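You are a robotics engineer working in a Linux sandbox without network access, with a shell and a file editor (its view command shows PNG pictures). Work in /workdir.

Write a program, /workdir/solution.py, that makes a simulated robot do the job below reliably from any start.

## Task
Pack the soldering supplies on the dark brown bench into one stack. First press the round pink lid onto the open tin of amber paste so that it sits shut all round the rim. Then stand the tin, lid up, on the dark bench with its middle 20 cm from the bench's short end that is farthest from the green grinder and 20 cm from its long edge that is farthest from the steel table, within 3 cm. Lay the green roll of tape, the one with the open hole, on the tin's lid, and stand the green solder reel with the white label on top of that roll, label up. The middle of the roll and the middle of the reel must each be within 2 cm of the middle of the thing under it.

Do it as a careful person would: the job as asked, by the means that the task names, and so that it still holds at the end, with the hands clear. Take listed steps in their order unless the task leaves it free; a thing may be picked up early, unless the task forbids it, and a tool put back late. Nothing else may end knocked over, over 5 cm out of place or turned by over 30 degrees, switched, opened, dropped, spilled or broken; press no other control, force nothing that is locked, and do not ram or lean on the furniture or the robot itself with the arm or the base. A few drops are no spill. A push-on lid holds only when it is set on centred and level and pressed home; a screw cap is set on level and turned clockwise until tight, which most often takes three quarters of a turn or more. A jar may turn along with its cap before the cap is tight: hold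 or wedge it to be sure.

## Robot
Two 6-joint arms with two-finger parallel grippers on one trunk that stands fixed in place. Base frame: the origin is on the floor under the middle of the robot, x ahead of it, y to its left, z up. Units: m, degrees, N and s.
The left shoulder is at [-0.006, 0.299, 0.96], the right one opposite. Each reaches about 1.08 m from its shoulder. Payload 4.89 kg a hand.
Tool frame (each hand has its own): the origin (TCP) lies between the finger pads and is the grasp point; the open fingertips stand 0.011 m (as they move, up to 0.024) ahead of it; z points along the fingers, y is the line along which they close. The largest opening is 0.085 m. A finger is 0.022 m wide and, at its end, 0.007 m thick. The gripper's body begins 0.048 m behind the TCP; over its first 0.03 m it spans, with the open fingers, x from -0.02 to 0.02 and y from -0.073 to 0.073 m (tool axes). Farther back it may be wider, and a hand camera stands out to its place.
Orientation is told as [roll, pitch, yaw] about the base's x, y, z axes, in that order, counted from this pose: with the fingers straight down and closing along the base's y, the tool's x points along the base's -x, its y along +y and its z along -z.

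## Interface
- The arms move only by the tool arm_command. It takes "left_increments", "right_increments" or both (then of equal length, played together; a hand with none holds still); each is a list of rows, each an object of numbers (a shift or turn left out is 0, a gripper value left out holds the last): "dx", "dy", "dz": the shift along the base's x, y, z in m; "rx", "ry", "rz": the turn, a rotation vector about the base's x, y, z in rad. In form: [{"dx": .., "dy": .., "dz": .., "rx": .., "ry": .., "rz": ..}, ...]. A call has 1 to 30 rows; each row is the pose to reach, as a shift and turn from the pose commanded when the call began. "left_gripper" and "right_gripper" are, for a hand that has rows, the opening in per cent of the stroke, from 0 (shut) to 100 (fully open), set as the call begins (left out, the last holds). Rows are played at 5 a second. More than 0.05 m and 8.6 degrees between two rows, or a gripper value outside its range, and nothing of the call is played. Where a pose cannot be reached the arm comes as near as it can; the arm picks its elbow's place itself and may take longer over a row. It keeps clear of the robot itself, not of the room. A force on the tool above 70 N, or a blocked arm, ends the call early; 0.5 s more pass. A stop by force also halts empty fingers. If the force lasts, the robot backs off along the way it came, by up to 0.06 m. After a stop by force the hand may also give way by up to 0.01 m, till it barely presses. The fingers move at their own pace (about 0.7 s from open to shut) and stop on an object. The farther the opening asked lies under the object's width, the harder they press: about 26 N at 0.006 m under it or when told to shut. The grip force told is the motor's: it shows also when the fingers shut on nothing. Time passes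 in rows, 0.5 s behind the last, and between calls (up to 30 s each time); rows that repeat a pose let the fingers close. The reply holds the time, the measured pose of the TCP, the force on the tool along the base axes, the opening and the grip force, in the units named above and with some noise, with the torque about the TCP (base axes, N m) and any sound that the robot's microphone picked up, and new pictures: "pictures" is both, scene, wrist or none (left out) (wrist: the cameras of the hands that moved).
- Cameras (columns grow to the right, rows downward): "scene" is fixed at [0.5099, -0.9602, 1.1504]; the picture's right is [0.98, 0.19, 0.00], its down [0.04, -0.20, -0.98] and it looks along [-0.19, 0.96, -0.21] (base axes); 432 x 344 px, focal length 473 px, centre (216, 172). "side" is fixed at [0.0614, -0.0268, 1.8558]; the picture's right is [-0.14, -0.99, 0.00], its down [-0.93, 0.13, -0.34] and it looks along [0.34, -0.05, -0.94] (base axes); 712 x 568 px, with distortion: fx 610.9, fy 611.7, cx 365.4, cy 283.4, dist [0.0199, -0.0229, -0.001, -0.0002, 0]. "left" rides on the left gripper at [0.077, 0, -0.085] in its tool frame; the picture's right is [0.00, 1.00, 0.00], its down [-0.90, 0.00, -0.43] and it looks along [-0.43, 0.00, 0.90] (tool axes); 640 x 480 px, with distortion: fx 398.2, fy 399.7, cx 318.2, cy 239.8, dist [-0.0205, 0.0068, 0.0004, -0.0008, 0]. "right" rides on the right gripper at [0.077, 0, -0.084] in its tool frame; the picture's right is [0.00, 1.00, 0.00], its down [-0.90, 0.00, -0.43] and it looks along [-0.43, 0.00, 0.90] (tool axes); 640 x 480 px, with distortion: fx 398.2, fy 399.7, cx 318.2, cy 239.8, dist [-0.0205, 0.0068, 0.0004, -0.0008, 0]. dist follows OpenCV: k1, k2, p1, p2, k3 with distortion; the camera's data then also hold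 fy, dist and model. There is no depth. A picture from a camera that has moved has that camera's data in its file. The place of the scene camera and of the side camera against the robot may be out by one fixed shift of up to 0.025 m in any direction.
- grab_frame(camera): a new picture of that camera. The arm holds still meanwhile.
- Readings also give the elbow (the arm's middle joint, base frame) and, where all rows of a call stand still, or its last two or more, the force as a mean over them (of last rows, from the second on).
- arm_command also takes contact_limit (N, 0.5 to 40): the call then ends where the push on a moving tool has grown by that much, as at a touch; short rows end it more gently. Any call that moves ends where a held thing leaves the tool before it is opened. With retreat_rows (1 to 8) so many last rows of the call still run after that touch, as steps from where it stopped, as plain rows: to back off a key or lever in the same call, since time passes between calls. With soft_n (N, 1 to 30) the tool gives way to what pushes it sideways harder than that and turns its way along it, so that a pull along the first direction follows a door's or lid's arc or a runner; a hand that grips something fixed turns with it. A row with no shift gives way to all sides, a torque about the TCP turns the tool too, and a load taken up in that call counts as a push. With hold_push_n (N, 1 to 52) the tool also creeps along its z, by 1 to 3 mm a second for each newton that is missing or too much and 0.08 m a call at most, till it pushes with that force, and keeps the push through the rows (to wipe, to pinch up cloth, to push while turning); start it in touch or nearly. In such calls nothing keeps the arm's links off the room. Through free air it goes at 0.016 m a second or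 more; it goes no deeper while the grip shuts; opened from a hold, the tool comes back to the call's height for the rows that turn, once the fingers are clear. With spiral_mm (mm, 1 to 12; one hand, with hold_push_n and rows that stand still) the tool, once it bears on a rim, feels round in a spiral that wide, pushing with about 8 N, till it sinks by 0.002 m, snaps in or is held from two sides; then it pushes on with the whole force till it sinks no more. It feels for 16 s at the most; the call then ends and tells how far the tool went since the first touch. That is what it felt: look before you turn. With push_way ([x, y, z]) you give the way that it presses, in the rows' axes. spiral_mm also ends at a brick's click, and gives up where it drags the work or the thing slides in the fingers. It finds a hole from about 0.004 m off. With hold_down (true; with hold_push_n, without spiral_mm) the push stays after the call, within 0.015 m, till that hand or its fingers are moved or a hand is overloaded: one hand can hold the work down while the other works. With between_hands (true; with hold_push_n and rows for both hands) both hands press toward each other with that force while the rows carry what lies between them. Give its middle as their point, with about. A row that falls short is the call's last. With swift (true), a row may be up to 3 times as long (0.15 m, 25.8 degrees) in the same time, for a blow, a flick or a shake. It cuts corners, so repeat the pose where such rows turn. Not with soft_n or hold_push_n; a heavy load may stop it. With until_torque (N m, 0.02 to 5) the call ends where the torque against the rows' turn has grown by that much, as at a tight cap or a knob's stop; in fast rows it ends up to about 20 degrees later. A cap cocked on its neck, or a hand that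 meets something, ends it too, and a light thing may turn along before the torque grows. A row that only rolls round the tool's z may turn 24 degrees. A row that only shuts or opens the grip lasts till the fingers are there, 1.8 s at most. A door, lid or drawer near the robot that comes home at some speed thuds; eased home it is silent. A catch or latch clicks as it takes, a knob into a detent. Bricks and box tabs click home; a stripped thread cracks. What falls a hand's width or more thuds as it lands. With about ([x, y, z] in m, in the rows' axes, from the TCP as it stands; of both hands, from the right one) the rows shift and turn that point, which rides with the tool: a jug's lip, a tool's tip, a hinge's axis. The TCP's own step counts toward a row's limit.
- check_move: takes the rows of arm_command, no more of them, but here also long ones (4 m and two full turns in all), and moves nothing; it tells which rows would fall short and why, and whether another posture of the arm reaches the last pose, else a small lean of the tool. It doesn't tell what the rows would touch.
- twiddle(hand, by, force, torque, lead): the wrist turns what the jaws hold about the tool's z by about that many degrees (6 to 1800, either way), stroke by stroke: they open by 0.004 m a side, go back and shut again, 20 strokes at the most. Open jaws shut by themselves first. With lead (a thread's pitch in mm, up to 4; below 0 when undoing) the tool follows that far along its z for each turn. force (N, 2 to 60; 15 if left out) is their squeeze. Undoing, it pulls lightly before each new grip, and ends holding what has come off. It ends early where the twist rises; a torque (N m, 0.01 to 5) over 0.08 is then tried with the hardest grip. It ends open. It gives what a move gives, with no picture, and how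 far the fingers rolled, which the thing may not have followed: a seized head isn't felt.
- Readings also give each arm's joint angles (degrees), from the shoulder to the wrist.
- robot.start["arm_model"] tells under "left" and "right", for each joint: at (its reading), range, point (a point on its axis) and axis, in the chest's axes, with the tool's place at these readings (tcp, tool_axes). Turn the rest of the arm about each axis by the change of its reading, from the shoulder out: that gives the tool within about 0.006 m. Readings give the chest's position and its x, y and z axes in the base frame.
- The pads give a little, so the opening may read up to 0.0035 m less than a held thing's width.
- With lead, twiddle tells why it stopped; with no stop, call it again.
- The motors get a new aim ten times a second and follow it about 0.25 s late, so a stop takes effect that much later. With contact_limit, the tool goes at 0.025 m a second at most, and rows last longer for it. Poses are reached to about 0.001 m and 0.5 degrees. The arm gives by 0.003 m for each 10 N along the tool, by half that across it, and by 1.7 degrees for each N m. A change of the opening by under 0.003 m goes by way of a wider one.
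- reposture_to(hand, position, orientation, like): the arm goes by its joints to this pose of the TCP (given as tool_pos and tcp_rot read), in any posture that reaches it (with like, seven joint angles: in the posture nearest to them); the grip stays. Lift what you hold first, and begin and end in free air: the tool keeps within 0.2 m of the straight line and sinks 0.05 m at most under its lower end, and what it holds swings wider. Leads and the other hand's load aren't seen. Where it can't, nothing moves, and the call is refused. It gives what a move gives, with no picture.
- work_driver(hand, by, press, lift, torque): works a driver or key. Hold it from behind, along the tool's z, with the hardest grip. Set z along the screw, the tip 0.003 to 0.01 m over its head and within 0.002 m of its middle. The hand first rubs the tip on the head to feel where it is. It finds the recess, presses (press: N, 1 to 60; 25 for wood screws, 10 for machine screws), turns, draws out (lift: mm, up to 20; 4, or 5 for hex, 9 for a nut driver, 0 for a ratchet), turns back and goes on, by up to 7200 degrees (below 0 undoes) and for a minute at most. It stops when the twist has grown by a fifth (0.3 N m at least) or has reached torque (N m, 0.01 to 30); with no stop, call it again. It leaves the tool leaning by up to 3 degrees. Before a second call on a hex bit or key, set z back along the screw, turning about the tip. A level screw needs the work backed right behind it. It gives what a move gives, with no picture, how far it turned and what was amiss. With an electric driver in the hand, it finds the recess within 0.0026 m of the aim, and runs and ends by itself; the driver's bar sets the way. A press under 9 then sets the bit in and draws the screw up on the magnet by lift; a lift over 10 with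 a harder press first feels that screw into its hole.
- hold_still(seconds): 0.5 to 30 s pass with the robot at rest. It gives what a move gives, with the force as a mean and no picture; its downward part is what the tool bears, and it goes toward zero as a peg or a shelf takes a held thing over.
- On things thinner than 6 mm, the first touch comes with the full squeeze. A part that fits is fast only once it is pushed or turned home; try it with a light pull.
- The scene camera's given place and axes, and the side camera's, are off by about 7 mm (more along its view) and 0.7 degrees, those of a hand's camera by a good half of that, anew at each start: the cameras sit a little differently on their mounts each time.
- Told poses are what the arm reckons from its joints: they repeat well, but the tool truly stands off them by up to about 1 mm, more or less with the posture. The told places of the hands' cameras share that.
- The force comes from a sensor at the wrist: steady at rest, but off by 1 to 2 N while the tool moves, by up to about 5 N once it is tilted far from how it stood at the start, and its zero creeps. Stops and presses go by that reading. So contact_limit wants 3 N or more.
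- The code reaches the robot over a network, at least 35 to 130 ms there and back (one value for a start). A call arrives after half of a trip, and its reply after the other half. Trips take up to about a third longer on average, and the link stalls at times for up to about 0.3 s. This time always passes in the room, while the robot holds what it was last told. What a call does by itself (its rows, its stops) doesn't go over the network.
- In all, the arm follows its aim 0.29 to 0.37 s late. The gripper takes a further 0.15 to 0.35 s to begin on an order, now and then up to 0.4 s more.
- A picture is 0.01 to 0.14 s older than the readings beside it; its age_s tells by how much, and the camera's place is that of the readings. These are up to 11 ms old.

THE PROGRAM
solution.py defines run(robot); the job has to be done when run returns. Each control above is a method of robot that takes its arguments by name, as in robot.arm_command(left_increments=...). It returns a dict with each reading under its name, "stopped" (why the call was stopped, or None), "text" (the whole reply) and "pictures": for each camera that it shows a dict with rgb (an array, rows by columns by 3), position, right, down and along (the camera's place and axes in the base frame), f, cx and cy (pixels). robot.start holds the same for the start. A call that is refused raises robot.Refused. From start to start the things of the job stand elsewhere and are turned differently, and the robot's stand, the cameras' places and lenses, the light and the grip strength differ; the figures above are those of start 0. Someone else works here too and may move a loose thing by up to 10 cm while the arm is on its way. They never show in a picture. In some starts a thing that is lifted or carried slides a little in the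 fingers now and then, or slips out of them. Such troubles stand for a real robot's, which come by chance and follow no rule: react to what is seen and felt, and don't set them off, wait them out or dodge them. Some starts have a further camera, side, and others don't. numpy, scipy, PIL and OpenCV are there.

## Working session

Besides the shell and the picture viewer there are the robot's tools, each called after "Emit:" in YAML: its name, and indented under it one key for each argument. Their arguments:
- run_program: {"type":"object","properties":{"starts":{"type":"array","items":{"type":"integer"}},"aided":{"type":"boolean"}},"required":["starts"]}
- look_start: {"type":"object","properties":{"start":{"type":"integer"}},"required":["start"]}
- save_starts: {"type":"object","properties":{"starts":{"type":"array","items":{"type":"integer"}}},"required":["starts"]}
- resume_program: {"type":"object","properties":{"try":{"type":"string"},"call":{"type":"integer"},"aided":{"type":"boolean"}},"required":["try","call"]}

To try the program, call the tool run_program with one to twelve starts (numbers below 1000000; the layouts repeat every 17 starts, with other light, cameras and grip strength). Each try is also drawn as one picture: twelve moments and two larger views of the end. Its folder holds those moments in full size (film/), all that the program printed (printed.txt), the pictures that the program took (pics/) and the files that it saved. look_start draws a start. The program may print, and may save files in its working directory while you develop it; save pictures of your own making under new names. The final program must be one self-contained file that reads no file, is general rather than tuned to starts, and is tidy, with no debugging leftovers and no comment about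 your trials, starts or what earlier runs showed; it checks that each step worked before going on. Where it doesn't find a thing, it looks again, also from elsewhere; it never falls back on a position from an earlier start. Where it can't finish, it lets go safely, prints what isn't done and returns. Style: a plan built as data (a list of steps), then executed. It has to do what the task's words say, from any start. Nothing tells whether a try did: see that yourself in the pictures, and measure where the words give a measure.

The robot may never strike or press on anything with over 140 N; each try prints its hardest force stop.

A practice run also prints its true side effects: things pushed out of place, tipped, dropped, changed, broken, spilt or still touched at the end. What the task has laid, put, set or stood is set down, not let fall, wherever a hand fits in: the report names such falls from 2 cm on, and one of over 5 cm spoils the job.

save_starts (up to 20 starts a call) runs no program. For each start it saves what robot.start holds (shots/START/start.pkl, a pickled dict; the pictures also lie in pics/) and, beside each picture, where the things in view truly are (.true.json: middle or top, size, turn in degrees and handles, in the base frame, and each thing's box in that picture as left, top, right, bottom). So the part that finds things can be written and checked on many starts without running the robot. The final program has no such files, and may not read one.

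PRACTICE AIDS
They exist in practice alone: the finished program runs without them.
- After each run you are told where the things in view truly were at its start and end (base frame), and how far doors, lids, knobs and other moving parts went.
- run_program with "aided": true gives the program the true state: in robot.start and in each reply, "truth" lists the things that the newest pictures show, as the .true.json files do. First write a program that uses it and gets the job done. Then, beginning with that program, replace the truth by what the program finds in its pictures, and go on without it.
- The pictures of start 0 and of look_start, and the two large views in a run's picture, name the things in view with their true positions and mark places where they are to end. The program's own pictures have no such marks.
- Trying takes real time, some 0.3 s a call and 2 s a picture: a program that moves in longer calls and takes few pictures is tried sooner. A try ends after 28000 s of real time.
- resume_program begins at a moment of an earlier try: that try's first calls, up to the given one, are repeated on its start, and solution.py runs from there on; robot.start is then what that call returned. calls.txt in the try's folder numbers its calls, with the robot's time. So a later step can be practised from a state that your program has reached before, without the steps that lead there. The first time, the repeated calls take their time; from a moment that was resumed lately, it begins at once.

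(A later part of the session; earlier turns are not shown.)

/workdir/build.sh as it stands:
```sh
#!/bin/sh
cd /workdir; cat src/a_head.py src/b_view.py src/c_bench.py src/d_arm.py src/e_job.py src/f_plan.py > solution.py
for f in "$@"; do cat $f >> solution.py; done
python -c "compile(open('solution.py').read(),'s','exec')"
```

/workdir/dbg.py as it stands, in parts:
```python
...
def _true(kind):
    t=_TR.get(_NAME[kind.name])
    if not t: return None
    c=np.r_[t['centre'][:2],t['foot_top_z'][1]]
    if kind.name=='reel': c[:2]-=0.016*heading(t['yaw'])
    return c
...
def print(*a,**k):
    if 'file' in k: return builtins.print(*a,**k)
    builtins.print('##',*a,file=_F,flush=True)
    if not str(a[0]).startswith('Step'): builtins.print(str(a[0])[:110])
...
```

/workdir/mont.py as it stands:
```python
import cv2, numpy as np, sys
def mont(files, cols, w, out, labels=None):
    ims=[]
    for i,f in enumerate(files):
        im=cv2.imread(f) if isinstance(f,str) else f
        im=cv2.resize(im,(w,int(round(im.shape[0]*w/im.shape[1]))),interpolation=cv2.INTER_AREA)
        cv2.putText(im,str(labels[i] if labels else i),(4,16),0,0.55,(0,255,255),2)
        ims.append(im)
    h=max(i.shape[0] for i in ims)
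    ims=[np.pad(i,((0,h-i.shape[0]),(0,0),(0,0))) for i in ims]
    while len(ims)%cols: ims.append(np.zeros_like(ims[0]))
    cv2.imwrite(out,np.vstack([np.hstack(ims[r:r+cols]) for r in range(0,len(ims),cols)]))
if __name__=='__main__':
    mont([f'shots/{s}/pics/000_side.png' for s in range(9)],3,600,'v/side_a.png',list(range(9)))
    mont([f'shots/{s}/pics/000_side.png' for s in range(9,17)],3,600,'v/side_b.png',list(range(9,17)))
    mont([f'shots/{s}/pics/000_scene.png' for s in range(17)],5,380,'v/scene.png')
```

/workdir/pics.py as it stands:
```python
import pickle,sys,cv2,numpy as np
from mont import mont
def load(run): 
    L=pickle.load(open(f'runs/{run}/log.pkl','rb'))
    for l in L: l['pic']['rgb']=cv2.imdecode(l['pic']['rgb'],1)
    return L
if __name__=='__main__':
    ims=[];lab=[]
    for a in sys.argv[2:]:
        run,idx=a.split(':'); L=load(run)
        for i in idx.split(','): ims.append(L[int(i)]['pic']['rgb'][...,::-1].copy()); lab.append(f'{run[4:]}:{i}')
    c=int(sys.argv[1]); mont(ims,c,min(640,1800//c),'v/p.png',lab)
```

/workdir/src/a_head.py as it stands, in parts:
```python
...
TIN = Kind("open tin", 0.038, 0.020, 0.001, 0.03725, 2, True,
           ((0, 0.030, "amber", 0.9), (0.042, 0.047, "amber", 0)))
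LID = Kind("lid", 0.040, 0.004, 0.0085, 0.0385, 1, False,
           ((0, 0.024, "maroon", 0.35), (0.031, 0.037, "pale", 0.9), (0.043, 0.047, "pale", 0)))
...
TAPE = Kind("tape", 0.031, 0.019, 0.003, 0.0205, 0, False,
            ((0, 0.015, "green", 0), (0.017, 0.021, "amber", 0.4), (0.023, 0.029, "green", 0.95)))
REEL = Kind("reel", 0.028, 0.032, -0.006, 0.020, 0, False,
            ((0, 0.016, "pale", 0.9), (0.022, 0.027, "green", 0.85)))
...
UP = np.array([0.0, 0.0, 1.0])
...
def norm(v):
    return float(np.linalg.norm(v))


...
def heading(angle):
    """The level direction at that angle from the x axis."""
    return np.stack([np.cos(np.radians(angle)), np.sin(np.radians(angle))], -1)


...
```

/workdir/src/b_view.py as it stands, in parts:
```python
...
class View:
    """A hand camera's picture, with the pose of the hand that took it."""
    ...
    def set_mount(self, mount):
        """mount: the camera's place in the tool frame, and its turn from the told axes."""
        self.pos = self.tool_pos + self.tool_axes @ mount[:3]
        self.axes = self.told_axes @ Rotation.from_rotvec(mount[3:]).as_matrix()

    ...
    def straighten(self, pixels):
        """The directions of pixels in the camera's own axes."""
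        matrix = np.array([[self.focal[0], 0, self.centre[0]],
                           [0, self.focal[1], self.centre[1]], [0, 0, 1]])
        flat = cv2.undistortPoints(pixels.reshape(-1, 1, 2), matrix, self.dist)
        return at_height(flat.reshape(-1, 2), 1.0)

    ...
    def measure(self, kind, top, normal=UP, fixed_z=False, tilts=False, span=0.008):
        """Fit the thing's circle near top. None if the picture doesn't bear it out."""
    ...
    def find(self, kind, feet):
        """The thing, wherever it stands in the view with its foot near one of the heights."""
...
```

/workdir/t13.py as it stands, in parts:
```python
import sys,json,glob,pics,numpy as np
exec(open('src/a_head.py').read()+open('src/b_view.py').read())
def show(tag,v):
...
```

View /workdir/runs/022_start130/film.png

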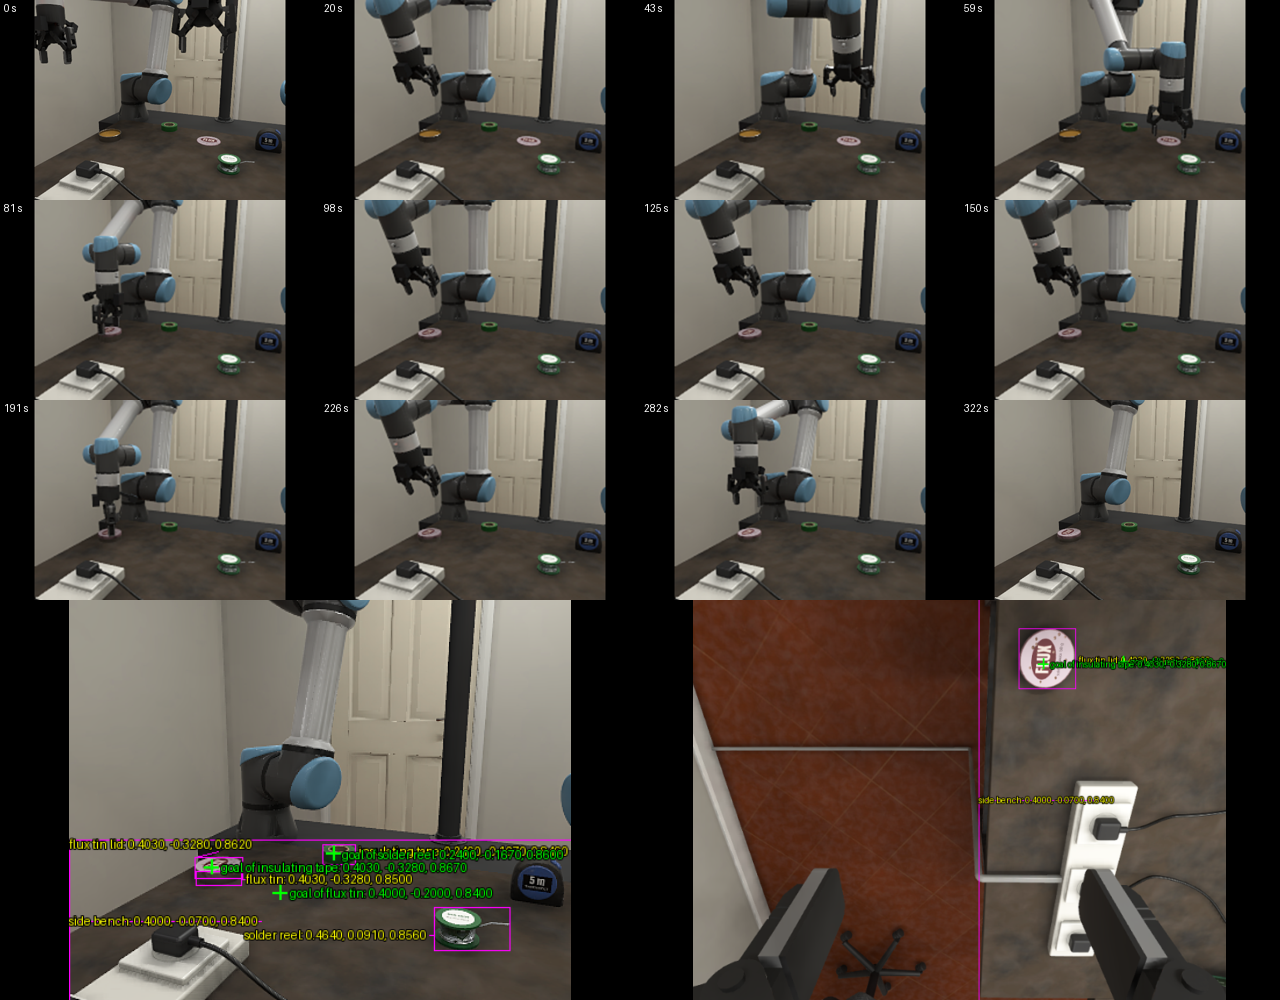

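```bash
cd /workdir && ./build.sh dbg.py
```

```text
(no output)
```

Emit:
run_program:
  starts: [130]
  aided: true

```text
start 130: the program ran to its end; ended at 320 s after 273 calls; force stops 0; side effects: none; picture: runs/023_start130/film.png
truly, at the start (base frame, m): flux tin middle [0.402, -0.325, 0.85], turned -38.0 degrees; side bench top [0.4, -0.07, 0.84], turned 90.0 degrees; insulating tape middle [0.24, -0.167, 0.849], turned -88.0 degrees; flux tin lid middle [0.3, -0.006, 0.842], turned 90.0 degrees; solder reel middle [0.464, 0.091, 0.856], turned 90.0 degrees; power supply cord middle [0.587, 0.177, 0.852]; tape measure middle [0.3, 0.174, 0.873], turned 90.0 degrees; power supply plug middle [0.67, -0.2, 0.88], turned -180.0 degrees
truly, at the end (base frame, m): flux tin middle [0.4, -0.331, 0.85], turned -38.0 degrees; side bench top [0.4, -0.07, 0.84], turned 90.0 degrees; insulating tape middle [0.24, -0.167, 0.849], turned -88.0 degrees; flux tin lid middle [0.4, -0.331, 0.862], turned 180.0 degrees; solder reel middle [0.464, 0.091, 0.856], turned 90.0 degrees
Setback: the lid does not lie level on the tin
Setback: the fingers missed the lid
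Setback: the fingers missed the lid
Setback: the fingers missed the lid
Setback: the fingers missed the lid
Setback: the fingers missed the lid
Setback: the fingers missed the lid
Setback: the fingers missed the lid
Setback: the fingers missed the lid
Setback: the lid slipped out of the fingers
Not done: press the lid onto the tin
Not done: stand the tin on its spot
Not done: lay the tape on the lid
Not done: stand the reel on the tape
```

```bash
cd /workdir && grep -v cannot runs/023_start130/trace.txt | cut -c1-260 | sed -n 1,115p | grep -v '^    t .* {} '; python pics.py 3 023_start130:4,5,6,18,19,21
```

```text
change_arms []
  pic 0 right [0.449, -0.2, 1.291, -0.3, 24.8, 0.1]
   saw {'open tin': ([397.8, -323.6, 859.9], 0, [-4.2, 1.4, -0.1]), 'lid': ([296.0, -5.4, 851.3], 0, [-4.0, 0.6, 7.3]), 'tape': ([237.3, -165.4, 869.7], 0, [-2.7, 1.6, 10.7]), 'reel': ([459.4, 75.7, 876.3], 0, [-4.6, 0.7, 4.3])} bench 0.8399 1.0
  pic 1 right [0.62, -0.2, 1.2, 0.4, 20.4, 0.1]
   saw {'open tin': ([400.1, -324.2, 863.8], 0, [-1.9, 0.8, 3.8]), 'reel': ([463.0, 73.3, 878.9], 0, [-1.0, -1.7, 6.9])} bench 0.8399 1.1
  pic 2 right [0.556, 0.12, 1.192, 0.0, 9.9, 0.0]
   saw {'reel': ([461.7, 74.5, 875.8], 0, [-2.3, -0.5, 3.8])} bench 0.8399 1.0
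  pic 3 right [0.419, 0.12, 1.199, 0.1, 19.9, -0.1]
   saw {'lid': ([298.1, -6.6, 848.6], 0, [-1.9, -0.6, 4.6]), 'tape': ([238.6, -167.9, 865.2], 0, [-1.4, -0.9, 6.2]), 'reel': ([461.4, 74.3, 875.9], 0, [-2.6, -0.7, 3.9])} bench 0.8399 0.6
## Step: press the lid onto the tin
calibrate ['open tin']
locate ['open tin']
  pic 4 right [0.431, -0.325, 1.011, -0.2, 25.1, -0.1]
   saw {'open tin': ([402.8, -323.9, 862.9], 0, [0.8, 1.1, 2.9]), 'tape': ([239.9, -165.6, 863.8], 0, [-0.1, 1.4, 4.8])} bench 0.8399 1.5
  pic 5 right [0.424, -0.323, 1.064, 0.2, -0.1, 0.0]
  pic 6 right [0.334, -0.337, 1.043, 0.1, -0.1, -80.1]
  pic 7 right [0.406, -0.343, 0.963, -0.4, 0.4, -80.0]
  pic 8 right [0.444, -0.324, 0.976, 0.1, 19.5, 0.2]
  pic 9 right [0.403, -0.304, 0.963, -0.1, 0.3, 89.9]
  pic 10 right [0.333, -0.324, 1.043, 0.0, -0.1, 89.7]
   mount [81.6, -0.8, -84.3, -11.0, -4.4, 1.3] bench 0.8392070453530522
locate ['lid']
  pic 11 right [0.329, -0.006, 1.01, -0.1, 25.1, 0.3]
   saw {'lid': ([298.9, -7.3, 847.2], 0, [-1.1, -1.3, 3.2]), 'tape': ([238.4, -168.7, 863.4], 0, [-1.6, -1.7, 4.4])} bench 0.8392 0.8
locate ['open tin']
  pic 12 right [0.432, -0.326, 1.01, 0.8, 25.1, 0.3]
   saw {'open tin': ([400.6, -325.9, 864.2], 0, [-1.4, -0.9, 4.2]), 'tape': ([237.6, -167.2, 862.3], 0, [-2.4, -0.2, 3.3])} bench 0.8392 0.9
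pick_up ['lid']
    t 46.5 4 {'right_gripper': 100.0} [0.4322, -0.3256, 1.0094, 0.3, 25.0, 0.0] F [-1.5, -1.9, -0.9] w 0.0853 0.1  
  pic 13 right [0.299, -0.007, 0.955, 0.1, 0.0, -0.1]
   saw {'lid': ([297.4, -7.1, 846.4], 0, [-2.6, -1.1, 2.4]), 'reel': ([461.4, 73.9, 873.5], 0, [-2.6, -1.1, 1.5])} bench 0.8392 0.9
    t 54.7 13 {'contact_limit': 10} [0.2978, -0.0066, 0.885, 0.2, 0.1, 0.3] F [0.3, -0.3, -0.3] w 0.0853 0.0  
straddle ['lid', 0.8549]
    t 56.6 6 {'contact_limit': 4.0} [0.2979, -0.0065, 0.8627, 0.2, 0.1, 0.3] F [0.7, -0.5, 0.2] w 0.0853 0.0  
    t 60.3 15 {'contact_limit': 4.0} [0.298, -0.0064, 0.8504, 0.1, 0.1, 0.3] F [0.6, 0.9, 1.0] w 0.0853 0.5 stopped in row 15 (right hand): the force on the tool change 
  pic 14 right [0.298, -0.007, 0.852, 0.2, 0.1, 0.3]
   follow lid (96, 0.5, [1.3, 0.4, -1.6])
    t 63.5 4 {'right_gripper': 83.52941176470588} [0.2982, -0.0069, 0.853, -0.3, 0.1, 0.2] F [-1.2, -1.6, 5.1] w 0.0797 31.9  
   load [-0.7, 0.0, 6.7] [-0.0, 0.6]
bring_over [[0.4006, -0.3259, 0.8642], 'open tin']
   route foot heights [40, 40, 40, 40, 40, 40, 40, 40, 40, 40, 40, 40, 40, 40, 40, 40, 40]
  pic 15 right [0.401, -0.249, 0.89, 1.1, -0.2, 89.9]
   follow lid (81, 1.3, [0.1, -0.6, -1.3])
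   load [-0.0, -0.1, 8.0] [-0.4, -0.1]
   saw {'open tin': ([401.6, -327.3, 862.5], 0, [-0.4, -2.3, 2.5])} bench 0.8392 0.7
   route foot heights [40, 40, 40, 40, 40]
    t 75.5 2 {'contact_limit': 6} [0.4015, -0.3279, 0.8825, -0.1, -0.7, 90.4] F [-0.2, -0.1, 0.0] w 0.0797 31.7  
  pic 16 right [0.402, -0.328, 0.882, -0.1, -0.7, 90.4]
   follow lid (88, 0.4, [-0.1, 0.2, -0.1])
   load [-0.2, -0.1, 8.1] [-0.3, -0.1]
touch_down [0.8625]
    t 79.0 30 {'contact_limit': 4.0} [0.4016, -0.3276, 0.8752, -0.2, -0.2, 89.9] F [0.6, -0.1, 0.7] w 0.0797 31.7 stopped in row 9 (right hand): the force on the tool changed 
    t 83.1 17 {'contact_limit': 20} [0.4021, -0.3278, 0.8732, -0.1, -0.2, 90.0] F [-3.5, -0.5, 18.6] w 0.0797 32.6  ['heard: snap']
let_go []
    t 85.3 4 {'right_gripper': 100.0} [0.4021, -0.3279, 0.8728, -0.1, -0.2, 89.9] F [0.5, -0.2, -0.4] w 0.0853 0.1  
locate ['lid']
  pic 17 right [0.434, -0.328, 1.01, 0.0, 24.9, 0.0]
   saw {'lid': ([400.8, -326.5, 869.6], 0, [-2.2, -0.5, 5.6]), 'tape': ([237.8, -166.5, 862.9], 0, [-2.2, 0.5, 3.9])} bench 0.8392 0.9
## Setback: the lid does not lie level on the tin
## Step: press the lid onto the tin
locate ['lid']
  pic 18 right [0.432, -0.326, 1.01, 0.1, 24.9, 0.1]
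   saw {'lid': ([400.7, -326.5, 869.6], 0, [-2.3, -0.5, 5.6]), 'tape': ([237.5, -166.1, 862.1], 0, [-2.5, 0.9, 3.1])} bench 0.8392 1.0
pick_up ['lid']
    t 96.8 4 {'right_gripper': 100.0} [0.4324, -0.3255, 1.0094, 0.1, 24.9, 0.1] F [-1.7, -1.3, -1.1] w 0.0853 0.0  
  pic 19 right [0.401, -0.327, 0.979, 0.0, 0.2, -0.1]
   saw {'lid': ([399.2, -326.4, 867.4], 0, [-3.8, -0.4, 3.4])} bench 0.8392 0.9
    t 104.3 12 {'contact_limit': 10} [0.3987, -0.3268, 0.9066, 0.2, -0.1, -20.1] F [0.5, 0.1, -0.1] w 0.0853 0.0  
straddle ['lid', 0.8759]
    t 106.2 6 {'contact_limit': 4.0} [0.399, -0.327, 0.8835, 0.2, -0.1, -20.1] F [-0.4, 0.1, -0.5] w 0.0853 0.1  
    t 108.5 8 {'contact_limit': 4.0} [0.3989, -0.327, 0.8758, 0.2, -0.1, -20.1] F [-0.4, 0.2, -0.2] w 0.0853 0.2  
  pic 20 right [0.399, -0.327, 0.876, 0.2, -0.1, -20.1]
   follow lid (90, 0.2, [1.8, 0.3, -2.3])
    t 110.9 4 {'right_gripper': 83.52941176470588} [0.3997, -0.327, 0.8789, 0.1, -0.3, -20.1] F [-0.8, 0.0, 6.9] w 0.072 2.7  
## Setback: the fingers missed the lid
    t 115.3 4 {'right_gripper': 99.99999999999999} [0.3984, -0.327, 0.9608, 0.2, -0.2, -20.1] F [0.2, -0.5, -0.5] w 0.0853 0.0  
## Step: press the lid onto the tin
locate ['lid']
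  pic 21 right [0.431, -0.327, 1.01, -0.2, 24.9, 0.1]
   saw {'lid': ([400.7, -327.1, 869.7], 0, [-2.3, -1.1, 5.7]), 'tape': ([237.9, -166.8, 863.0], 0, [-2.1, 0.2, 4.0])} bench 0.8392 0.9
pick_up ['lid']
    t 120.1 4 {'right_gripper': 100.0} [0.4309, -0.3267, 1.0104, -0.2, 24.9, 0.0] F [-1.7, -1.6, -1.1] w 0.0853 0.0  
  pic 22 right [0.4, -0.327, 0.978, 0.1, 0.2, 0.0]
   saw {'lid': ([399.4, -327.3, 867.4], 0, [-3.6, -1.3, 3.4])} bench 0.8392 0.9
```

View /workdir/v/p.png

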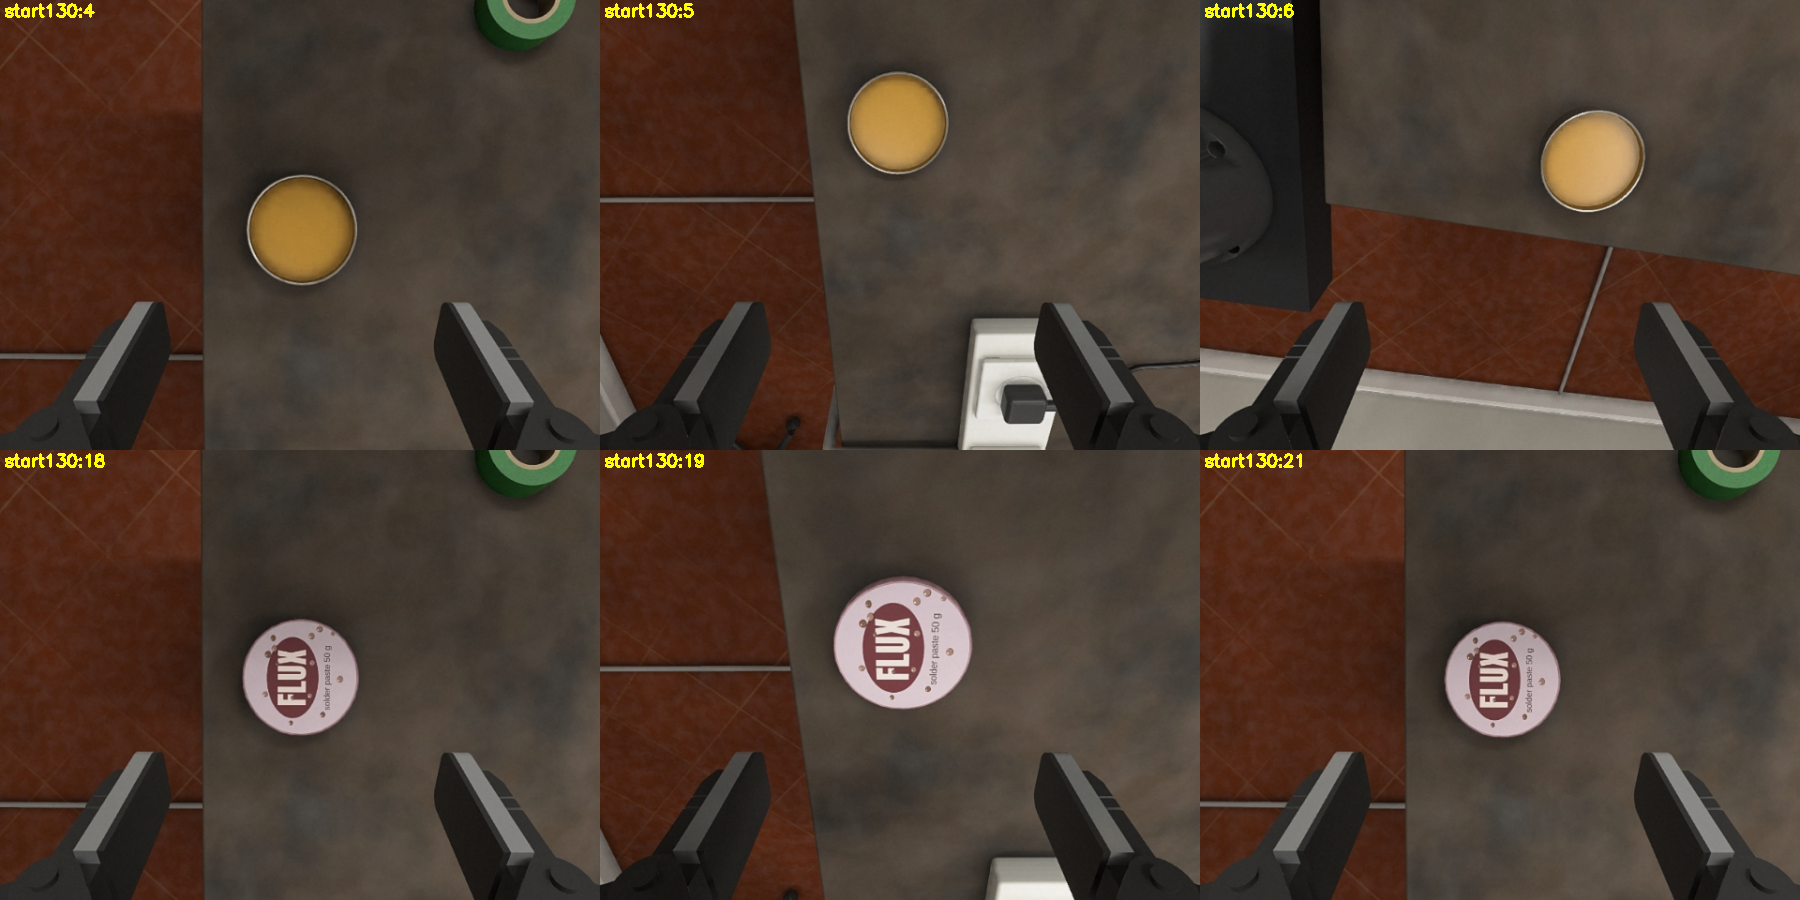

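```bash
cd /workdir && cat > t14.py <<'E'
import sys,glob,os,pics,pickle,numpy as np
from multiprocessing import Pool
exec(open('src/a_head.py').read()+open('src/b_view.py').read())
NAME={TIN:'flux tin',LID:'flux tin lid',TAPE:'insulating tape',REEL:'solder reel'}
def true(l,kind):
    t=l['truth'].get(NAME[kind])
    if not t: return None
    c=np.r_[t['centre'][:2],t['foot_top_z'][1]]
    if kind is REEL: c[:2]-=0.016*heading(t['yaw'])
    return c
def fit2(kind,sightings,mode):
    told=np.mean([v.told_mount for v,_ in sightings],0); f0=[v.focal.copy() for v,_ in sightings]; c0=[v.centre.copy() for v,_ in sightings]
    def misses(x):
        out=[]
        for (v,d),f,c in zip(sightings,f0,c0):
            v.set_mount(told+x[:6]); v.focal=f*(1+(x[10] if 'f' in mode else 0))
            out.append(v.misses(x[9] if 'r' in mode else kind.circle,x[6:9],UP,v.straighten(d.pixels)))
        return out
    x=least_squares(lambda x:np.concatenate(misses(x)+[x[:6]*100,[x[10]*1,(x[9]-kind.circle)*1]]),np.r_[np.zeros(6),sightings[0][1].top,kind.circle,0],loss='soft_l1',f_scale=0.3,x_scale=1e-3).x
    res=np.median(abs(np.concatenate(misses(x))))
    for (v,d),f in zip(sightings,f0): v.focal=f
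    return told+x[:6],x[6:9],x[9]/kind.circle-1,x[10],res
def one(run):
    L=pics.load(run)
    k=next((i for i,l in enumerate(L) if l['mount'] is not None),None)
    if k is None or k<6 or not L[k]['truth']: return None
    S=[]
    for l in L[k-6:k]:
        v=View(l['pic'],l['pose'],l['opening'],l['z'],None); d=v.find(TIN,[0.84])
        if d: S.append((v,d))
    if len(S)<5: return None
    out=f'{run:14s}'; E={}
    for mode in ('r','f','rf'):
        m,top,dr,df,res=fit2(TIN,S,mode)
        errs={kk:[] for kk in NAME}
        for l in L[k:k+22]:
            if l['pose'][2]<0.94 or l['pose'][2]>1.02 or not np.array_equal(l['mount'],L[k]['mount']): continue
            p=dict(l['pic']); p['fy']=p.get('fy',p['f'])*(1+df); p['f']=p['f']*(1+df)
            v=View(p,l['pose'],l['opening'],l['z'],m)
            for kk in NAME:
                t=true(l,kk)
                if t is None or norm(t[:2]-v.pos[:2])>0.13: continue
                d=v.measure(kk,t)
                if d and len(d.pixels)>100 and (kk is not TIN or true(l,LID) is None or norm(true(l,LID)[:2]-t[:2])>0.06): errs[kk].append(d.top-t)
        E[mode]={kk.name:np.array(e) for kk,e in errs.items() if e}
        out+=f' |{mode} r{dr*100:+.1f} f{df*100:+.1f} e{res:.2f} z{(top[2]-0.86)*1000:+.1f}:'+' '.join(f'{np.mean(e,0)[2]*1000:+.1f}' if e else '  - ' for e in errs.values())
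    return out,E
if __name__=='__main__':
    runs=[os.path.basename(os.path.dirname(p)) for p in sorted(glob.glob('runs/*/log.pkl')) if p[5:8] in ('015','016','019','020','023')]
    with Pool(6) as P: R=[r for r in P.map(one,runs) if r]
    for o,_ in R: print(o)
    pickle.dump(R,open('v/t14.pkl','wb'))
    for mode in ('r','f','rf'):
        for kk in NAME:
            e=np.concatenate([E[mode][kk.name] for _,E in R if kk.name in E[mode]])*1000
            print(mode,kk.name,len(e),'median',np.median(e,0).round(2),'p95 abs',np.percentile(abs(e),95,0).round(2))
E
nproc; OMP_NUM_THREADS=1 timeout 560 python t14.py
```

```text
2
015_start24    |r r+0.3 f+0.0 e0.12 z+0.5:+0.8 +2.2 +1.2 +0.4 |f r+0.0 f-0.2 e0.13 z+0.5:+0.3 +1.7 +0.7 -0.1 |rf r+0.3 f+0.0 e0.12 z+0.4:+0.8 +2.2 +1.2 +0.4
015_start25    |r r+0.4 f+0.0 e0.15 z-0.1:+0.7 +2.0 +1.8 +2.2 |f r+0.0 f-0.6 e0.17 z-0.0:+0.4 +1.6 +1.5 +1.8 |rf r+0.3 f-0.4 e0.16 z-0.1:+0.9 +2.1 +1.9 +2.3
015_start27    |r r-0.3 f+0.0 e0.17 z-0.6:-1.0 -0.3 -2.1 -1.2 |f r+0.0 f-0.1 e0.20 z-0.6:-0.5 +0.2 -1.6 -0.7 |rf r-0.3 f-0.3 e0.16 z-0.6:-1.0 -0.3 -2.1 -1.1
015_start28    |r r+0.3 f+0.0 e0.15 z-0.6:+0.1 +1.1 +0.0   -  |f r+0.0 f-0.8 e0.16 z-0.5:-0.1 +0.8 -0.3   -  |rf r+0.2 f-0.6 e0.14 z-0.5:+0.3 +1.2 +0.1   - 
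015_start29    |r r-0.3 f+0.0 e0.14 z+1.1:-0.0 +1.3 +0.8 +0.4 |f r+0.0 f+0.1 e0.16 z+1.1:+0.5 +1.8 +1.3 +1.0 |rf r-0.3 f-0.1 e0.14 z+1.2:-0.0 +1.3 +0.8 +0.5
015_start30    |r r+0.0 f+0.0 e0.14 z+0.6:+0.8 +1.8 +0.7   -  |f r+0.0 f-0.2 e0.15 z+0.7:+0.9 +1.8 +0.8   -  |rf r-0.0 f-0.2 e0.15 z+0.7:+0.9 +1.8 +0.8   - 
015_start32    |r r+0.4 f+0.0 e0.14 z-0.8:+0.3 +1.1 +0.3 +1.8 |f r+0.0 f-0.7 e0.14 z-0.7:+0.1 +0.8 -0.1 +1.4 |rf r+0.3 f-0.5 e0.14 z-0.7:+0.5 +1.2 +0.3 +1.9
015_start33    |r r+0.0 f+0.0 e0.13 z-0.5:-0.6 +0.6 -0.7 -0.3 |f r+0.0 f-0.2 e0.13 z-0.4:-0.6 +0.7 -0.6 -0.3 |rf r-0.0 f-0.2 e0.13 z-0.4:-0.6 +0.6 -0.7 -0.3
016_start17    |r r+0.2 f+0.0 e0.18 z-0.2:+0.2 +1.3 +0.5 +2.4 |f r+0.0 f-0.2 e0.18 z-0.2:-0.1 +1.0 +0.2 +2.1 |rf r+0.2 f-0.0 e0.18 z-0.2:+0.2 +1.3 +0.5 +2.4
016_start18    |r r+0.0 f+0.0 e0.13 z-0.9:-0.8 -0.0 -1.1   -  |f r+0.0 f-0.2 e0.13 z-0.9:-0.7 -0.0 -1.1   -  |rf r-0.0 f-0.2 e0.13 z-0.9:-0.7 -0.0 -1.1   - 
016_start19    |r r+0.3 f+0.0 e0.22 z-0.6:+0.5 +1.3 +0.2 +1.5 |f r+0.0 f-0.2 e0.26 z-0.6:-0.1 +0.8 -0.3 +1.0 |rf r+0.3 f-0.0 e0.22 z-0.6:+0.5 +1.3 +0.2 +1.5
016_start20    |r r+0.4 f+0.0 e0.11 z-1.3:-0.5 +0.7 -0.1 +0.0 |f r+0.0 f-0.6 e0.12 z-1.1:-0.9 +0.2 -0.7 -0.5 |rf r+0.4 f-0.3 e0.10 z-1.2:-0.4 +0.8 -0.1 +0.1
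016_start21    |r r+0.1 f+0.0 e0.15 z-0.3:-0.3 +0.7 -0.1 -0.3 |f r+0.0 f-0.4 e0.14 z-0.3:-0.4 +0.6 -0.3 -0.6 |rf r+0.1 f-0.3 e0.14 z-0.3:-0.2 +0.7 -0.1 -0.4
016_start22    |r r-0.2 f+0.0 e0.14 z-0.2:-0.9 +0.2 -0.3 +0.2 |f r+0.0 f+0.2 e0.15 z-0.2:-0.7 +0.5 -0.1 +0.4 |rf r-0.2 f+0.0 e0.14 z-0.2:-0.9 +0.2 -0.4 +0.2
016_start23    |r r-0.7 f+0.0 e0.24 z-0.9:-2.2 -1.7 -2.9 -2.4 |f r+0.0 f+1.1 e0.27 z-0.9:-1.6 -1.0 -2.1 -1.7 |rf r-0.6 f+0.6 e0.21 z-0.9:-2.4 -1.9 -3.0 -2.6
016_start26    |r r+0.7 f+0.0 e0.23 z-0.9:+0.5 +1.6 +0.5 +1.0 |f r+0.0 f-1.5 e0.26 z-0.6:+0.2 +1.1 -0.2 +0.5 |rf r+0.6 f-1.2 e0.24 z-0.7:+1.0 +1.9 +0.7 +1.3
016_start31    |r r-0.5 f+0.0 e0.20 z-0.7:-1.2 -0.5 -1.5 -0.7 |f r+0.0 f+0.0 e0.25 z-0.7:-0.4 +0.3 -0.7 +0.1 |rf r-0.5 f-0.3 e0.20 z-0.7:-1.1 -0.4 -1.4 -0.8
016_start32    |r r-0.2 f+0.0 e0.13 z-0.3:-0.5 +0.2 -0.3 +0.8 |f r+0.0 f+0.1 e0.13 z-0.3:-0.2 +0.5 -0.0 +1.0 |rf r-0.2 f-0.1 e0.13 z-0.3:-0.5 +0.2 -0.3 +0.8
019_start1     |r r-0.2 f+0.0 e0.12 z+0.7:-0.1 +1.1 -0.4 +0.3 |f r+0.0 f+0.4 e0.12 z+0.7:+0.1 +1.4 -0.1 +0.5 |rf r-0.2 f+0.3 e0.12 z+0.7:-0.2 +1.0 -0.4 +0.2
019_start2     |r r+0.3 f+0.0 e0.16 z-0.7:+0.3 +0.8 +0.2 +0.3 |f r+0.0 f-0.6 e0.18 z-0.7:+0.0 +0.4 -0.1 +0.0 |rf r+0.3 f-0.4 e0.17 z-0.7:+0.4 +0.8 +0.3 +0.4
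019_start3     |r r+0.4 f+0.0 e0.21 z-0.7:+0.4 +1.1 +0.2 +0.5 |f r+0.0 f-0.3 e0.23 z-0.6:-0.0 +0.6 -0.3 +0.0 |rf r+0.4 f-0.1 e0.21 z-0.7:+0.4 +1.1 +0.2 +0.5
019_start4     |r r-0.2 f+0.0 e0.14 z-0.5:-0.8 +0.2 -0.4 -0.2 |f r+0.0 f+0.3 e0.14 z-0.6:-0.6 +0.4 -0.2 +0.2 |rf r-0.2 f+0.2 e0.14 z-0.6:-0.9 +0.1 -0.5 -0.1
019_start6     |r r+0.2 f+0.0 e0.15 z-0.2:+0.5 +1.2 +0.8   -  |f r+0.0 f-0.7 e0.16 z-0.1:+0.5 +1.1 +0.7   -  |rf r+0.1 f-0.6 e0.16 z-0.1:+0.7 +1.3 +0.9   - 
019_start7     |r r-0.3 f+0.0 e0.13 z-0.7:-1.3 -0.4 -0.9 -0.8 |f r+0.0 f+0.2 e0.15 z-0.7:-1.0 +0.0 -0.5 -0.4 |rf r-0.3 f+0.0 e0.13 z-0.7:-1.3 -0.4 -0.9 -0.8
020_start0     |r r-0.0 f+0.0 e0.17 z-0.5:-0.3 +0.4 -1.1   -  |f r+0.0 f-0.4 e0.16 z-0.5:-0.1 +0.5 -1.0   -  |rf r-0.1 f-0.4 e0.16 z-0.5:-0.2 +0.5 -1.1   - 
020_start12    |r r+0.7 f+0.0 e0.17 z-1.0:+0.9 +1.7 +1.2 +1.1 |f r+0.0 f-1.2 e0.19 z-0.7:+0.5 +1.0 +0.5 +0.5 |rf r+0.6 f-0.8 e0.17 z-0.8:+1.2 +1.8 +1.3 +1.3
020_start14    |r r-0.1 f+0.0 e0.16 z-0.7:-0.8 +0.0 -0.3   -  |f r+0.0 f+0.3 e0.16 z-0.8:-0.8 +0.1 -0.2   -  |rf r-0.1 f+0.3 e0.16 z-0.7:-0.9 -0.0 -0.3   - 
020_start3     |r r+0.3 f+0.0 e0.14 z+0.6:+0.9 +2.0 +1.5 +1.8 |f r+0.0 f-0.4 e0.14 z+0.7:+0.7 +1.7 +1.2 +1.5 |rf r+0.3 f-0.2 e0.14 z+0.6:+1.0 +2.1 +1.5 +1.8
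020_start4     |r r-0.1 f+0.0 e0.18 z-1.1:-1.4 -0.4 -1.0 -1.1 |f r+0.0 f-0.2 e0.19 z-1.1:-1.1 -0.2 -0.8 -0.9 |rf r-0.1 f-0.2 e0.18 z-1.1:-1.3 -0.4 -1.0 -1.2
020_start5     |r r+0.1 f+0.0 e0.11 z+0.1:+0.1 +1.0 -0.1 +0.1 |f r+0.0 f-0.2 e0.12 z+0.1:+0.1 +1.0 -0.1 -0.0 |rf r+0.0 f-0.2 e0.11 z+0.1:+0.2 +1.1 -0.1 +0.1
020_start8     |r r-0.2 f+0.0 e0.11 z+0.0:-0.4 +0.3 -0.6   -  |f r+0.0 f-0.1 e0.10 z+0.1:+0.0 +0.8 -0.3   -  |rf r-0.2 f-0.2 e0.10 z+0.1:-0.3 +0.4 -0.6   - 
020_start9     |r r+0.5 f+0.0 e0.16 z-0.3:+0.6 +1.9 +0.5   -  |f r+0.0 f-1.1 e0.19 z-0.1:+0.0 +1.4 -0.1   -  |rf r+0.4 f-0.9 e0.18 z-0.2:+0.7 +2.0 +0.5   - 
023_start130   |r r+2.0 f+0.0 e0.32 z-0.8:+4.2 +4.4   -    -  |f r+0.0 f-3.4 e0.45 z-0.5:+2.3 +1.8   -    -  |rf r+1.7 f-2.2 e0.26 z-0.5:+5.0 +4.6   -    - 
r open tin 37 median [0.12 0.07 0.09] p95 abs [1.19 1.11 1.53]
r lid 291 median [-0.08  0.1   0.83] p95 abs [1.58 1.15 2.95]
r tape 158 median [ 0.14  0.07 -0.04] p95 abs [1.09 0.98 2.08]
r reel 50 median [ 0.37 -0.01  0.35] p95 abs [1.34 1.18 2.14]
f open tin 37 median [ 0.19  0.07 -0.05] p95 abs [1.17 1.12 1.19]
f lid 291 median [-0.08  0.09  0.77] p95 abs [1.4  1.17 2.35]
f tape 158 median [ 0.16  0.07 -0.13] p95 abs [1.03 0.99 1.66]
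f reel 50 median [0.41 0.   0.3 ] p95 abs [1.32 1.18 1.84]
rf open tin 37 median [0.2  0.07 0.18] p95 abs [1.18 1.12 1.55]
rf lid 291 median [-0.05  0.09  0.92] p95 abs [1.59 1.17 2.98]
rf tape 158 median [ 0.16  0.07 -0.03] p95 abs [1.09 0.98 2.09]
rf reel 50 median [ 0.37 -0.01  0.35] p95 abs [1.34 1.18 2.28]
```

```bash
cd /workdir && python - <<'E'
import json,glob
for r in ['022_start130','022_start129','022_start128','022_start127','022_start126','022_start125','022_start5017','022_start20483','022_start77120','022_start314159','022_start650001','022_start912345','016_start23','016_start26']:
    j=json.load(open(f'runs/{r}/pics/000_right.json'))
    print(r,{k:v for k,v in j.items() if k in('f','fy','cx','cy','dist','model','size','width')})
print(open('runs/022_start130/pics/000_right.json').read())
E
```

```text
022_start130 {'f': 398.2, 'cx': 318.2, 'cy': 239.8, 'fy': 399.7, 'dist': [-0.0205, 0.0068, 0.0004, -0.0008, 0], 'model': 'radial'}
022_start129 {'f': 398.2, 'cx': 318.2, 'cy': 239.8, 'fy': 399.7, 'dist': [-0.0205, 0.0068, 0.0004, -0.0008, 0], 'model': 'radial'}
022_start128 {'f': 398.2, 'cx': 318.2, 'cy': 239.8, 'fy': 399.7, 'dist': [-0.0205, 0.0068, 0.0004, -0.0008, 0], 'model': 'radial'}
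022_start127 {'f': 398.2, 'cx': 318.2, 'cy': 239.8, 'fy': 399.7, 'dist': [-0.0205, 0.0068, 0.0004, -0.0008, 0], 'model': 'radial'}
022_start126 {'f': 398.2, 'cx': 318.2, 'cy': 239.8, 'fy': 399.7, 'dist': [-0.0205, 0.0068, 0.0004, -0.0008, 0], 'model': 'radial'}
022_start125 {'f': 398.2, 'cx': 318.2, 'cy': 239.8, 'fy': 399.7, 'dist': [-0.0205, 0.0068, 0.0004, -0.0008, 0], 'model': 'radial'}
022_start5017 {'f': 398.2, 'cx': 318.2, 'cy': 239.8, 'fy': 399.7, 'dist': [-0.0205, 0.0068, 0.0004, -0.0008, 0], 'model': 'radial'}
022_start20483 {'f': 398.2, 'cx': 318.2, 'cy': 239.8, 'fy': 399.7, 'dist': [-0.0205, 0.0068, 0.0004, -0.0008, 0], 'model': 'radial'}
022_start77120 {'f': 398.2, 'cx': 318.2, 'cy': 239.8, 'fy': 399.7, 'dist': [-0.0205, 0.0068, 0.0004, -0.0008, 0], 'model': 'radial'}
022_start314159 {'f': 398.2, 'cx': 318.2, 'cy': 239.8, 'fy': 399.7, 'dist': [-0.0205, 0.0068, 0.0004, -0.0008, 0], 'model': 'radial'}
022_start650001 {'f': 398.2, 'cx': 318.2, 'cy': 239.8, 'fy': 399.7, 'dist': [-0.0205, 0.0068, 0.0004, -0.0008, 0], 'model': 'radial'}
022_start912345 {'f': 398.2, 'cx': 318.2, 'cy': 239.8, 'fy': 399.7, 'dist': [-0.0205, 0.0068, 0.0004, -0.0008, 0], 'model': 'radial'}
016_start23 {'f': 398.2, 'cx': 318.2, 'cy': 239.8, 'fy': 399.7, 'dist': [-0.0205, 0.0068, 0.0004, -0.0008, 0], 'model': 'radial'}
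016_start26 {'f': 398.2, 'cx': 318.2, 'cy': 239.8, 'fy': 399.7, 'dist': [-0.0205, 0.0068, 0.0004, -0.0008, 0], 'model': 'radial'}
{"position": [0.4184, -0.4429, 1.1939], "right": [-0.0039, 1.0, 0.0004], "down": [0.9058, 0.0033, 0.4236], "along": [0.4236, 0.002, -0.9058], "f": 398.2, "cx": 318.2, "cy": 239.8, "fy": 399.7, "dist": [-0.0205, 0.0068, 0.0004, -0.0008, 0], "model": "radial", "age_s": 0.103}
```

```bash
cd /workdir && cat > t15.py <<'E'
import sys
from t14 import *
def go(run):
    L=pics.load(run); S=[]
    for i,l in enumerate(L[:24]):
        if l['pose'][2]<0.94: continue
        v=View(l['pic'],l['pose'],l['opening'],l['z'],None)
        for kk in NAME:
            t=true(l,kk)
            if t is None or (kk is TIN and i>14): continue
            d=v.find(kk,[t[2]-kk.height])
            if d and len(d.pixels)>100 and not d.tilt and norm(d.xy-t[:2])<0.012: S.append((i,v,kk,t,d,(v.focal.copy(),v.centre.copy(),v.dist.copy())))
    told=np.mean([s[1].told_mount for s in S],0)
    for free in ([],[6],[6,7],[6,8,9],[6,7,8,9,10],[11],[6,11],[6,7,8,9,10,11,12]):
        def res(y,show=False):
            x=np.zeros(13); x[[0,1,2,3,4,5]+free]=y; out=[]
            for i,v,kk,t,d,(f,c,k) in S:
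                v.set_mount(told+x[:6]); v.focal=f*(1+x[6])*[1,1+x[10]]; v.dist=k+[x[7],0,0,0,0]; v.centre=c+x[8:10]*400
                out.append(v.misses(kk.circle*(1+x[11]),t,UP,v.straighten(d.pixels))-x[12]*100)
            if show: return x,out
            return np.concatenate(out)
        y=least_squares(res,np.zeros(6+len(free)),x_scale=1e-3,loss='soft_l1').x
        x,out=res(y,True)
        print(run,free,'rms',np.sqrt(np.mean(np.concatenate(out)**2)).round(2),(x*1000).round(1).tolist())
        if not free: print('   ',[(s[0],s[2].name[:4],round(float(o.mean()),2)) for s,o in zip(S,out)])
for r in sys.argv[1:]: go(r)
E
python t15.py 023_start130 016_start23 016_start26
```

```text
023_start130 [] rms 1.45 [3.4, -0.9, 3.9, -15.7, 0.7, 1.6, 0.0, 0.0, 0.0, 0.0, 0.0, 0.0, 0.0]
    [(0, 'open', -0.11), (0, 'lid', 0.16), (0, 'tape', 0.18), (1, 'open', -0.15), (1, 'reel', 0.11), (2, 'reel', -0.0), (3, 'lid', -0.05), (3, 'tape', -0.01), (3, 'reel', 0.12), (4, 'open', 0.15), (5, 'open', -0.0), (6, 'open', 0.21), (7, 'open', 0.19), (8, 'open', 0.09), (9, 'open', -0.07), (10, 'open', -0.14), (11, 'lid', -0.07), (11, 'tape', -0.09), (12, 'open', 0.14), (13, 'lid', -0.18), (17, 'lid', 0.45), (18, 'lid', 0.45), (19, 'lid', 0.18), (21, 'lid', 0.47), (22, 'lid', 0.19)]
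023_start130 [6] rms 1.44 [3.8, -0.9, 2.6, -14.6, 0.8, 1.6, 4.8, 0.0, 0.0, 0.0, 0.0, 0.0, 0.0]
023_start130 [6, 7] rms 1.44 [3.8, -0.9, 2.4, -14.6, 0.8, 1.6, 5.9, -1.3, 0.0, 0.0, 0.0, 0.0, 0.0]
023_start130 [6, 8, 9] rms 1.44 [4.4, -0.5, 1.1, 0.1, 5.1, 2.5, 13.0, 0.0, 6.3, -14.9, 0.0, 0.0, 0.0]
023_start130 [6, 7, 8, 9, 10] rms 1.43 [4.4, -0.5, 1.9, -1.0, 5.0, 2.3, 12.6, -1.1, 6.1, -15.5, -5.3, 0.0, 0.0]
023_start130 [11] rms 1.43 [3.7, -0.9, 3.6, -16.2, 0.8, 1.5, 0.0, 0.0, 0.0, 0.0, 0.0, 3.2, 0.0]
023_start130 [6, 11] rms 1.39 [4.9, -1.0, -0.1, -14.4, 1.0, 1.5, 11.1, 0.0, 0.0, 0.0, 0.0, 8.0, 0.0]
023_start130 [6, 7, 8, 9, 10, 11, 12] rms 1.36 [5.6, -0.5, -0.8, -2.6, 5.8, 2.4, 16.5, 3.7, 7.2, -14.0, -5.7, 16.8, -3.6]
016_start23 [] rms 0.72 [-1.3, -1.0, -2.0, -2.8, 11.5, -4.9, 0.0, 0.0, 0.0, 0.0, 0.0, 0.0, 0.0]
    [(0, 'open', -0.22), (0, 'lid', 0.04), (0, 'tape', 0.04), (1, 'open', -0.03), (1, 'reel', 0.08), (2, 'reel', 0.04), (3, 'lid', -0.16), (3, 'reel', 0.02), (4, 'open', -0.03), (5, 'open', -0.15), (6, 'open', 0.1), (6, 'tape', -0.2), (7, 'open', 0.08), (8, 'open', -0.03), (9, 'open', -0.23), (10, 'open', -0.16), (10, 'tape', -0.11), (11, 'lid', -0.18), (11, 'tape', -0.14), (12, 'open', -0.02), (13, 'lid', -0.13), (17, 'lid', 0.1), (18, 'lid', 0.18), (18, 'tape', 0.04), (19, 'lid', 0.21), (20, 'lid', -0.39)]
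016_start23 [6] rms 0.72 [-1.6, -1.0, -1.3, -3.0, 11.5, -5.0, -2.8, 0.0, 0.0, 0.0, 0.0, 0.0, 0.0]
016_start23 [6, 7] rms 0.71 [-1.6, -1.0, -1.3, -3.0, 11.5, -5.0, -2.4, -1.4, 0.0, 0.0, 0.0, 0.0, 0.0]
016_start23 [6, 8, 9] rms 0.7 [-1.7, -1.1, -0.8, 7.4, 8.3, -4.9, -2.8, 0.0, -3.3, -11.0, 0.0, 0.0, 0.0]
016_start23 [6, 7, 8, 9, 10] rms 0.7 [-1.7, -1.1, -0.8, 5.8, 8.4, -5.2, -4.8, 3.1, -3.6, -9.2, 2.5, 0.0, 0.0]
016_start23 [11] rms 0.71 [-1.3, -1.0, -1.9, -2.8, 11.4, -5.0, 0.0, 0.0, 0.0, 0.0, 0.0, -1.4, 0.0]
016_start23 [6, 11] rms 0.71 [-1.8, -1.0, -0.8, -3.1, 11.5, -5.0, -3.7, 0.0, 0.0, 0.0, 0.0, -2.3, 0.0]
016_start23 [6, 7, 8, 9, 10, 11, 12] rms 0.67 [-2.4, -1.1, 1.0, 6.0, 7.2, -5.4, -7.6, -3.5, -4.6, -9.8, 2.7, -12.5, 3.3]
016_start26 [] rms 0.76 [1.6, 2.5, -2.1, 1.3, 4.6, 6.4, 0.0, 0.0, 0.0, 0.0, 0.0, 0.0, 0.0]
    [(0, 'open', -0.28), (0, 'lid', 0.13), (0, 'tape', 0.07), (0, 'reel', 0.21), (1, 'tape', -0.02), (3, 'open', -0.12), (3, 'lid', 0.0), (3, 'reel', 0.18), (4, 'open', 0.02), (5, 'open', -0.02), (5, 'lid', 0.3), (6, 'open', 0.11), (7, 'open', 0.16), (8, 'open', 0.1), (9, 'open', 0.1), (10, 'open', -0.2), (11, 'open', -0.03), (11, 'lid', 0.03), (12, 'open', 0.02), (13, 'lid', 0.31), (17, 'lid', 0.3), (18, 'lid', 0.32), (18, 'tape', 0.1), (18, 'reel', 0.21), (19, 'lid', 0.27), (20, 'lid', 0.08)]
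016_start26 [6] rms 0.75 [1.3, 2.6, -1.0, 0.7, 4.3, 6.3, -3.7, 0.0, 0.0, 0.0, 0.0, 0.0, 0.0]
016_start26 [6, 7] rms 0.75 [1.3, 2.6, -1.1, 0.8, 4.2, 6.3, -3.2, -0.8, 0.0, 0.0, 0.0, 0.0, 0.0]
016_start26 [6, 8, 9] rms 0.75 [1.2, 2.5, -0.7, -1.1, 2.4, 6.1, -4.8, 0.0, -2.5, 1.7, 0.0, 0.0, 0.0]
016_start26 [6, 7, 8, 9, 10] rms 0.74 [1.3, 2.5, -0.9, -0.7, 2.3, 6.1, -4.3, -0.5, -2.6, 1.6, 1.1, 0.0, 0.0]
016_start26 [11] rms 0.75 [1.8, 2.5, -2.4, 1.2, 4.5, 6.3, 0.0, 0.0, 0.0, 0.0, 0.0, 3.1, 0.0]
016_start26 [6, 11] rms 0.74 [1.5, 2.6, -1.5, 0.8, 4.3, 6.3, -2.7, 0.0, 0.0, 0.0, 0.0, 1.9, 0.0]
016_start26 [6, 7, 8, 9, 10, 11, 12] rms 0.74 [1.2, 2.5, -0.8, -0.3, 2.3, 6.1, -4.6, -0.5, -2.6, 1.1, 0.8, -2.5, 1.7]
```

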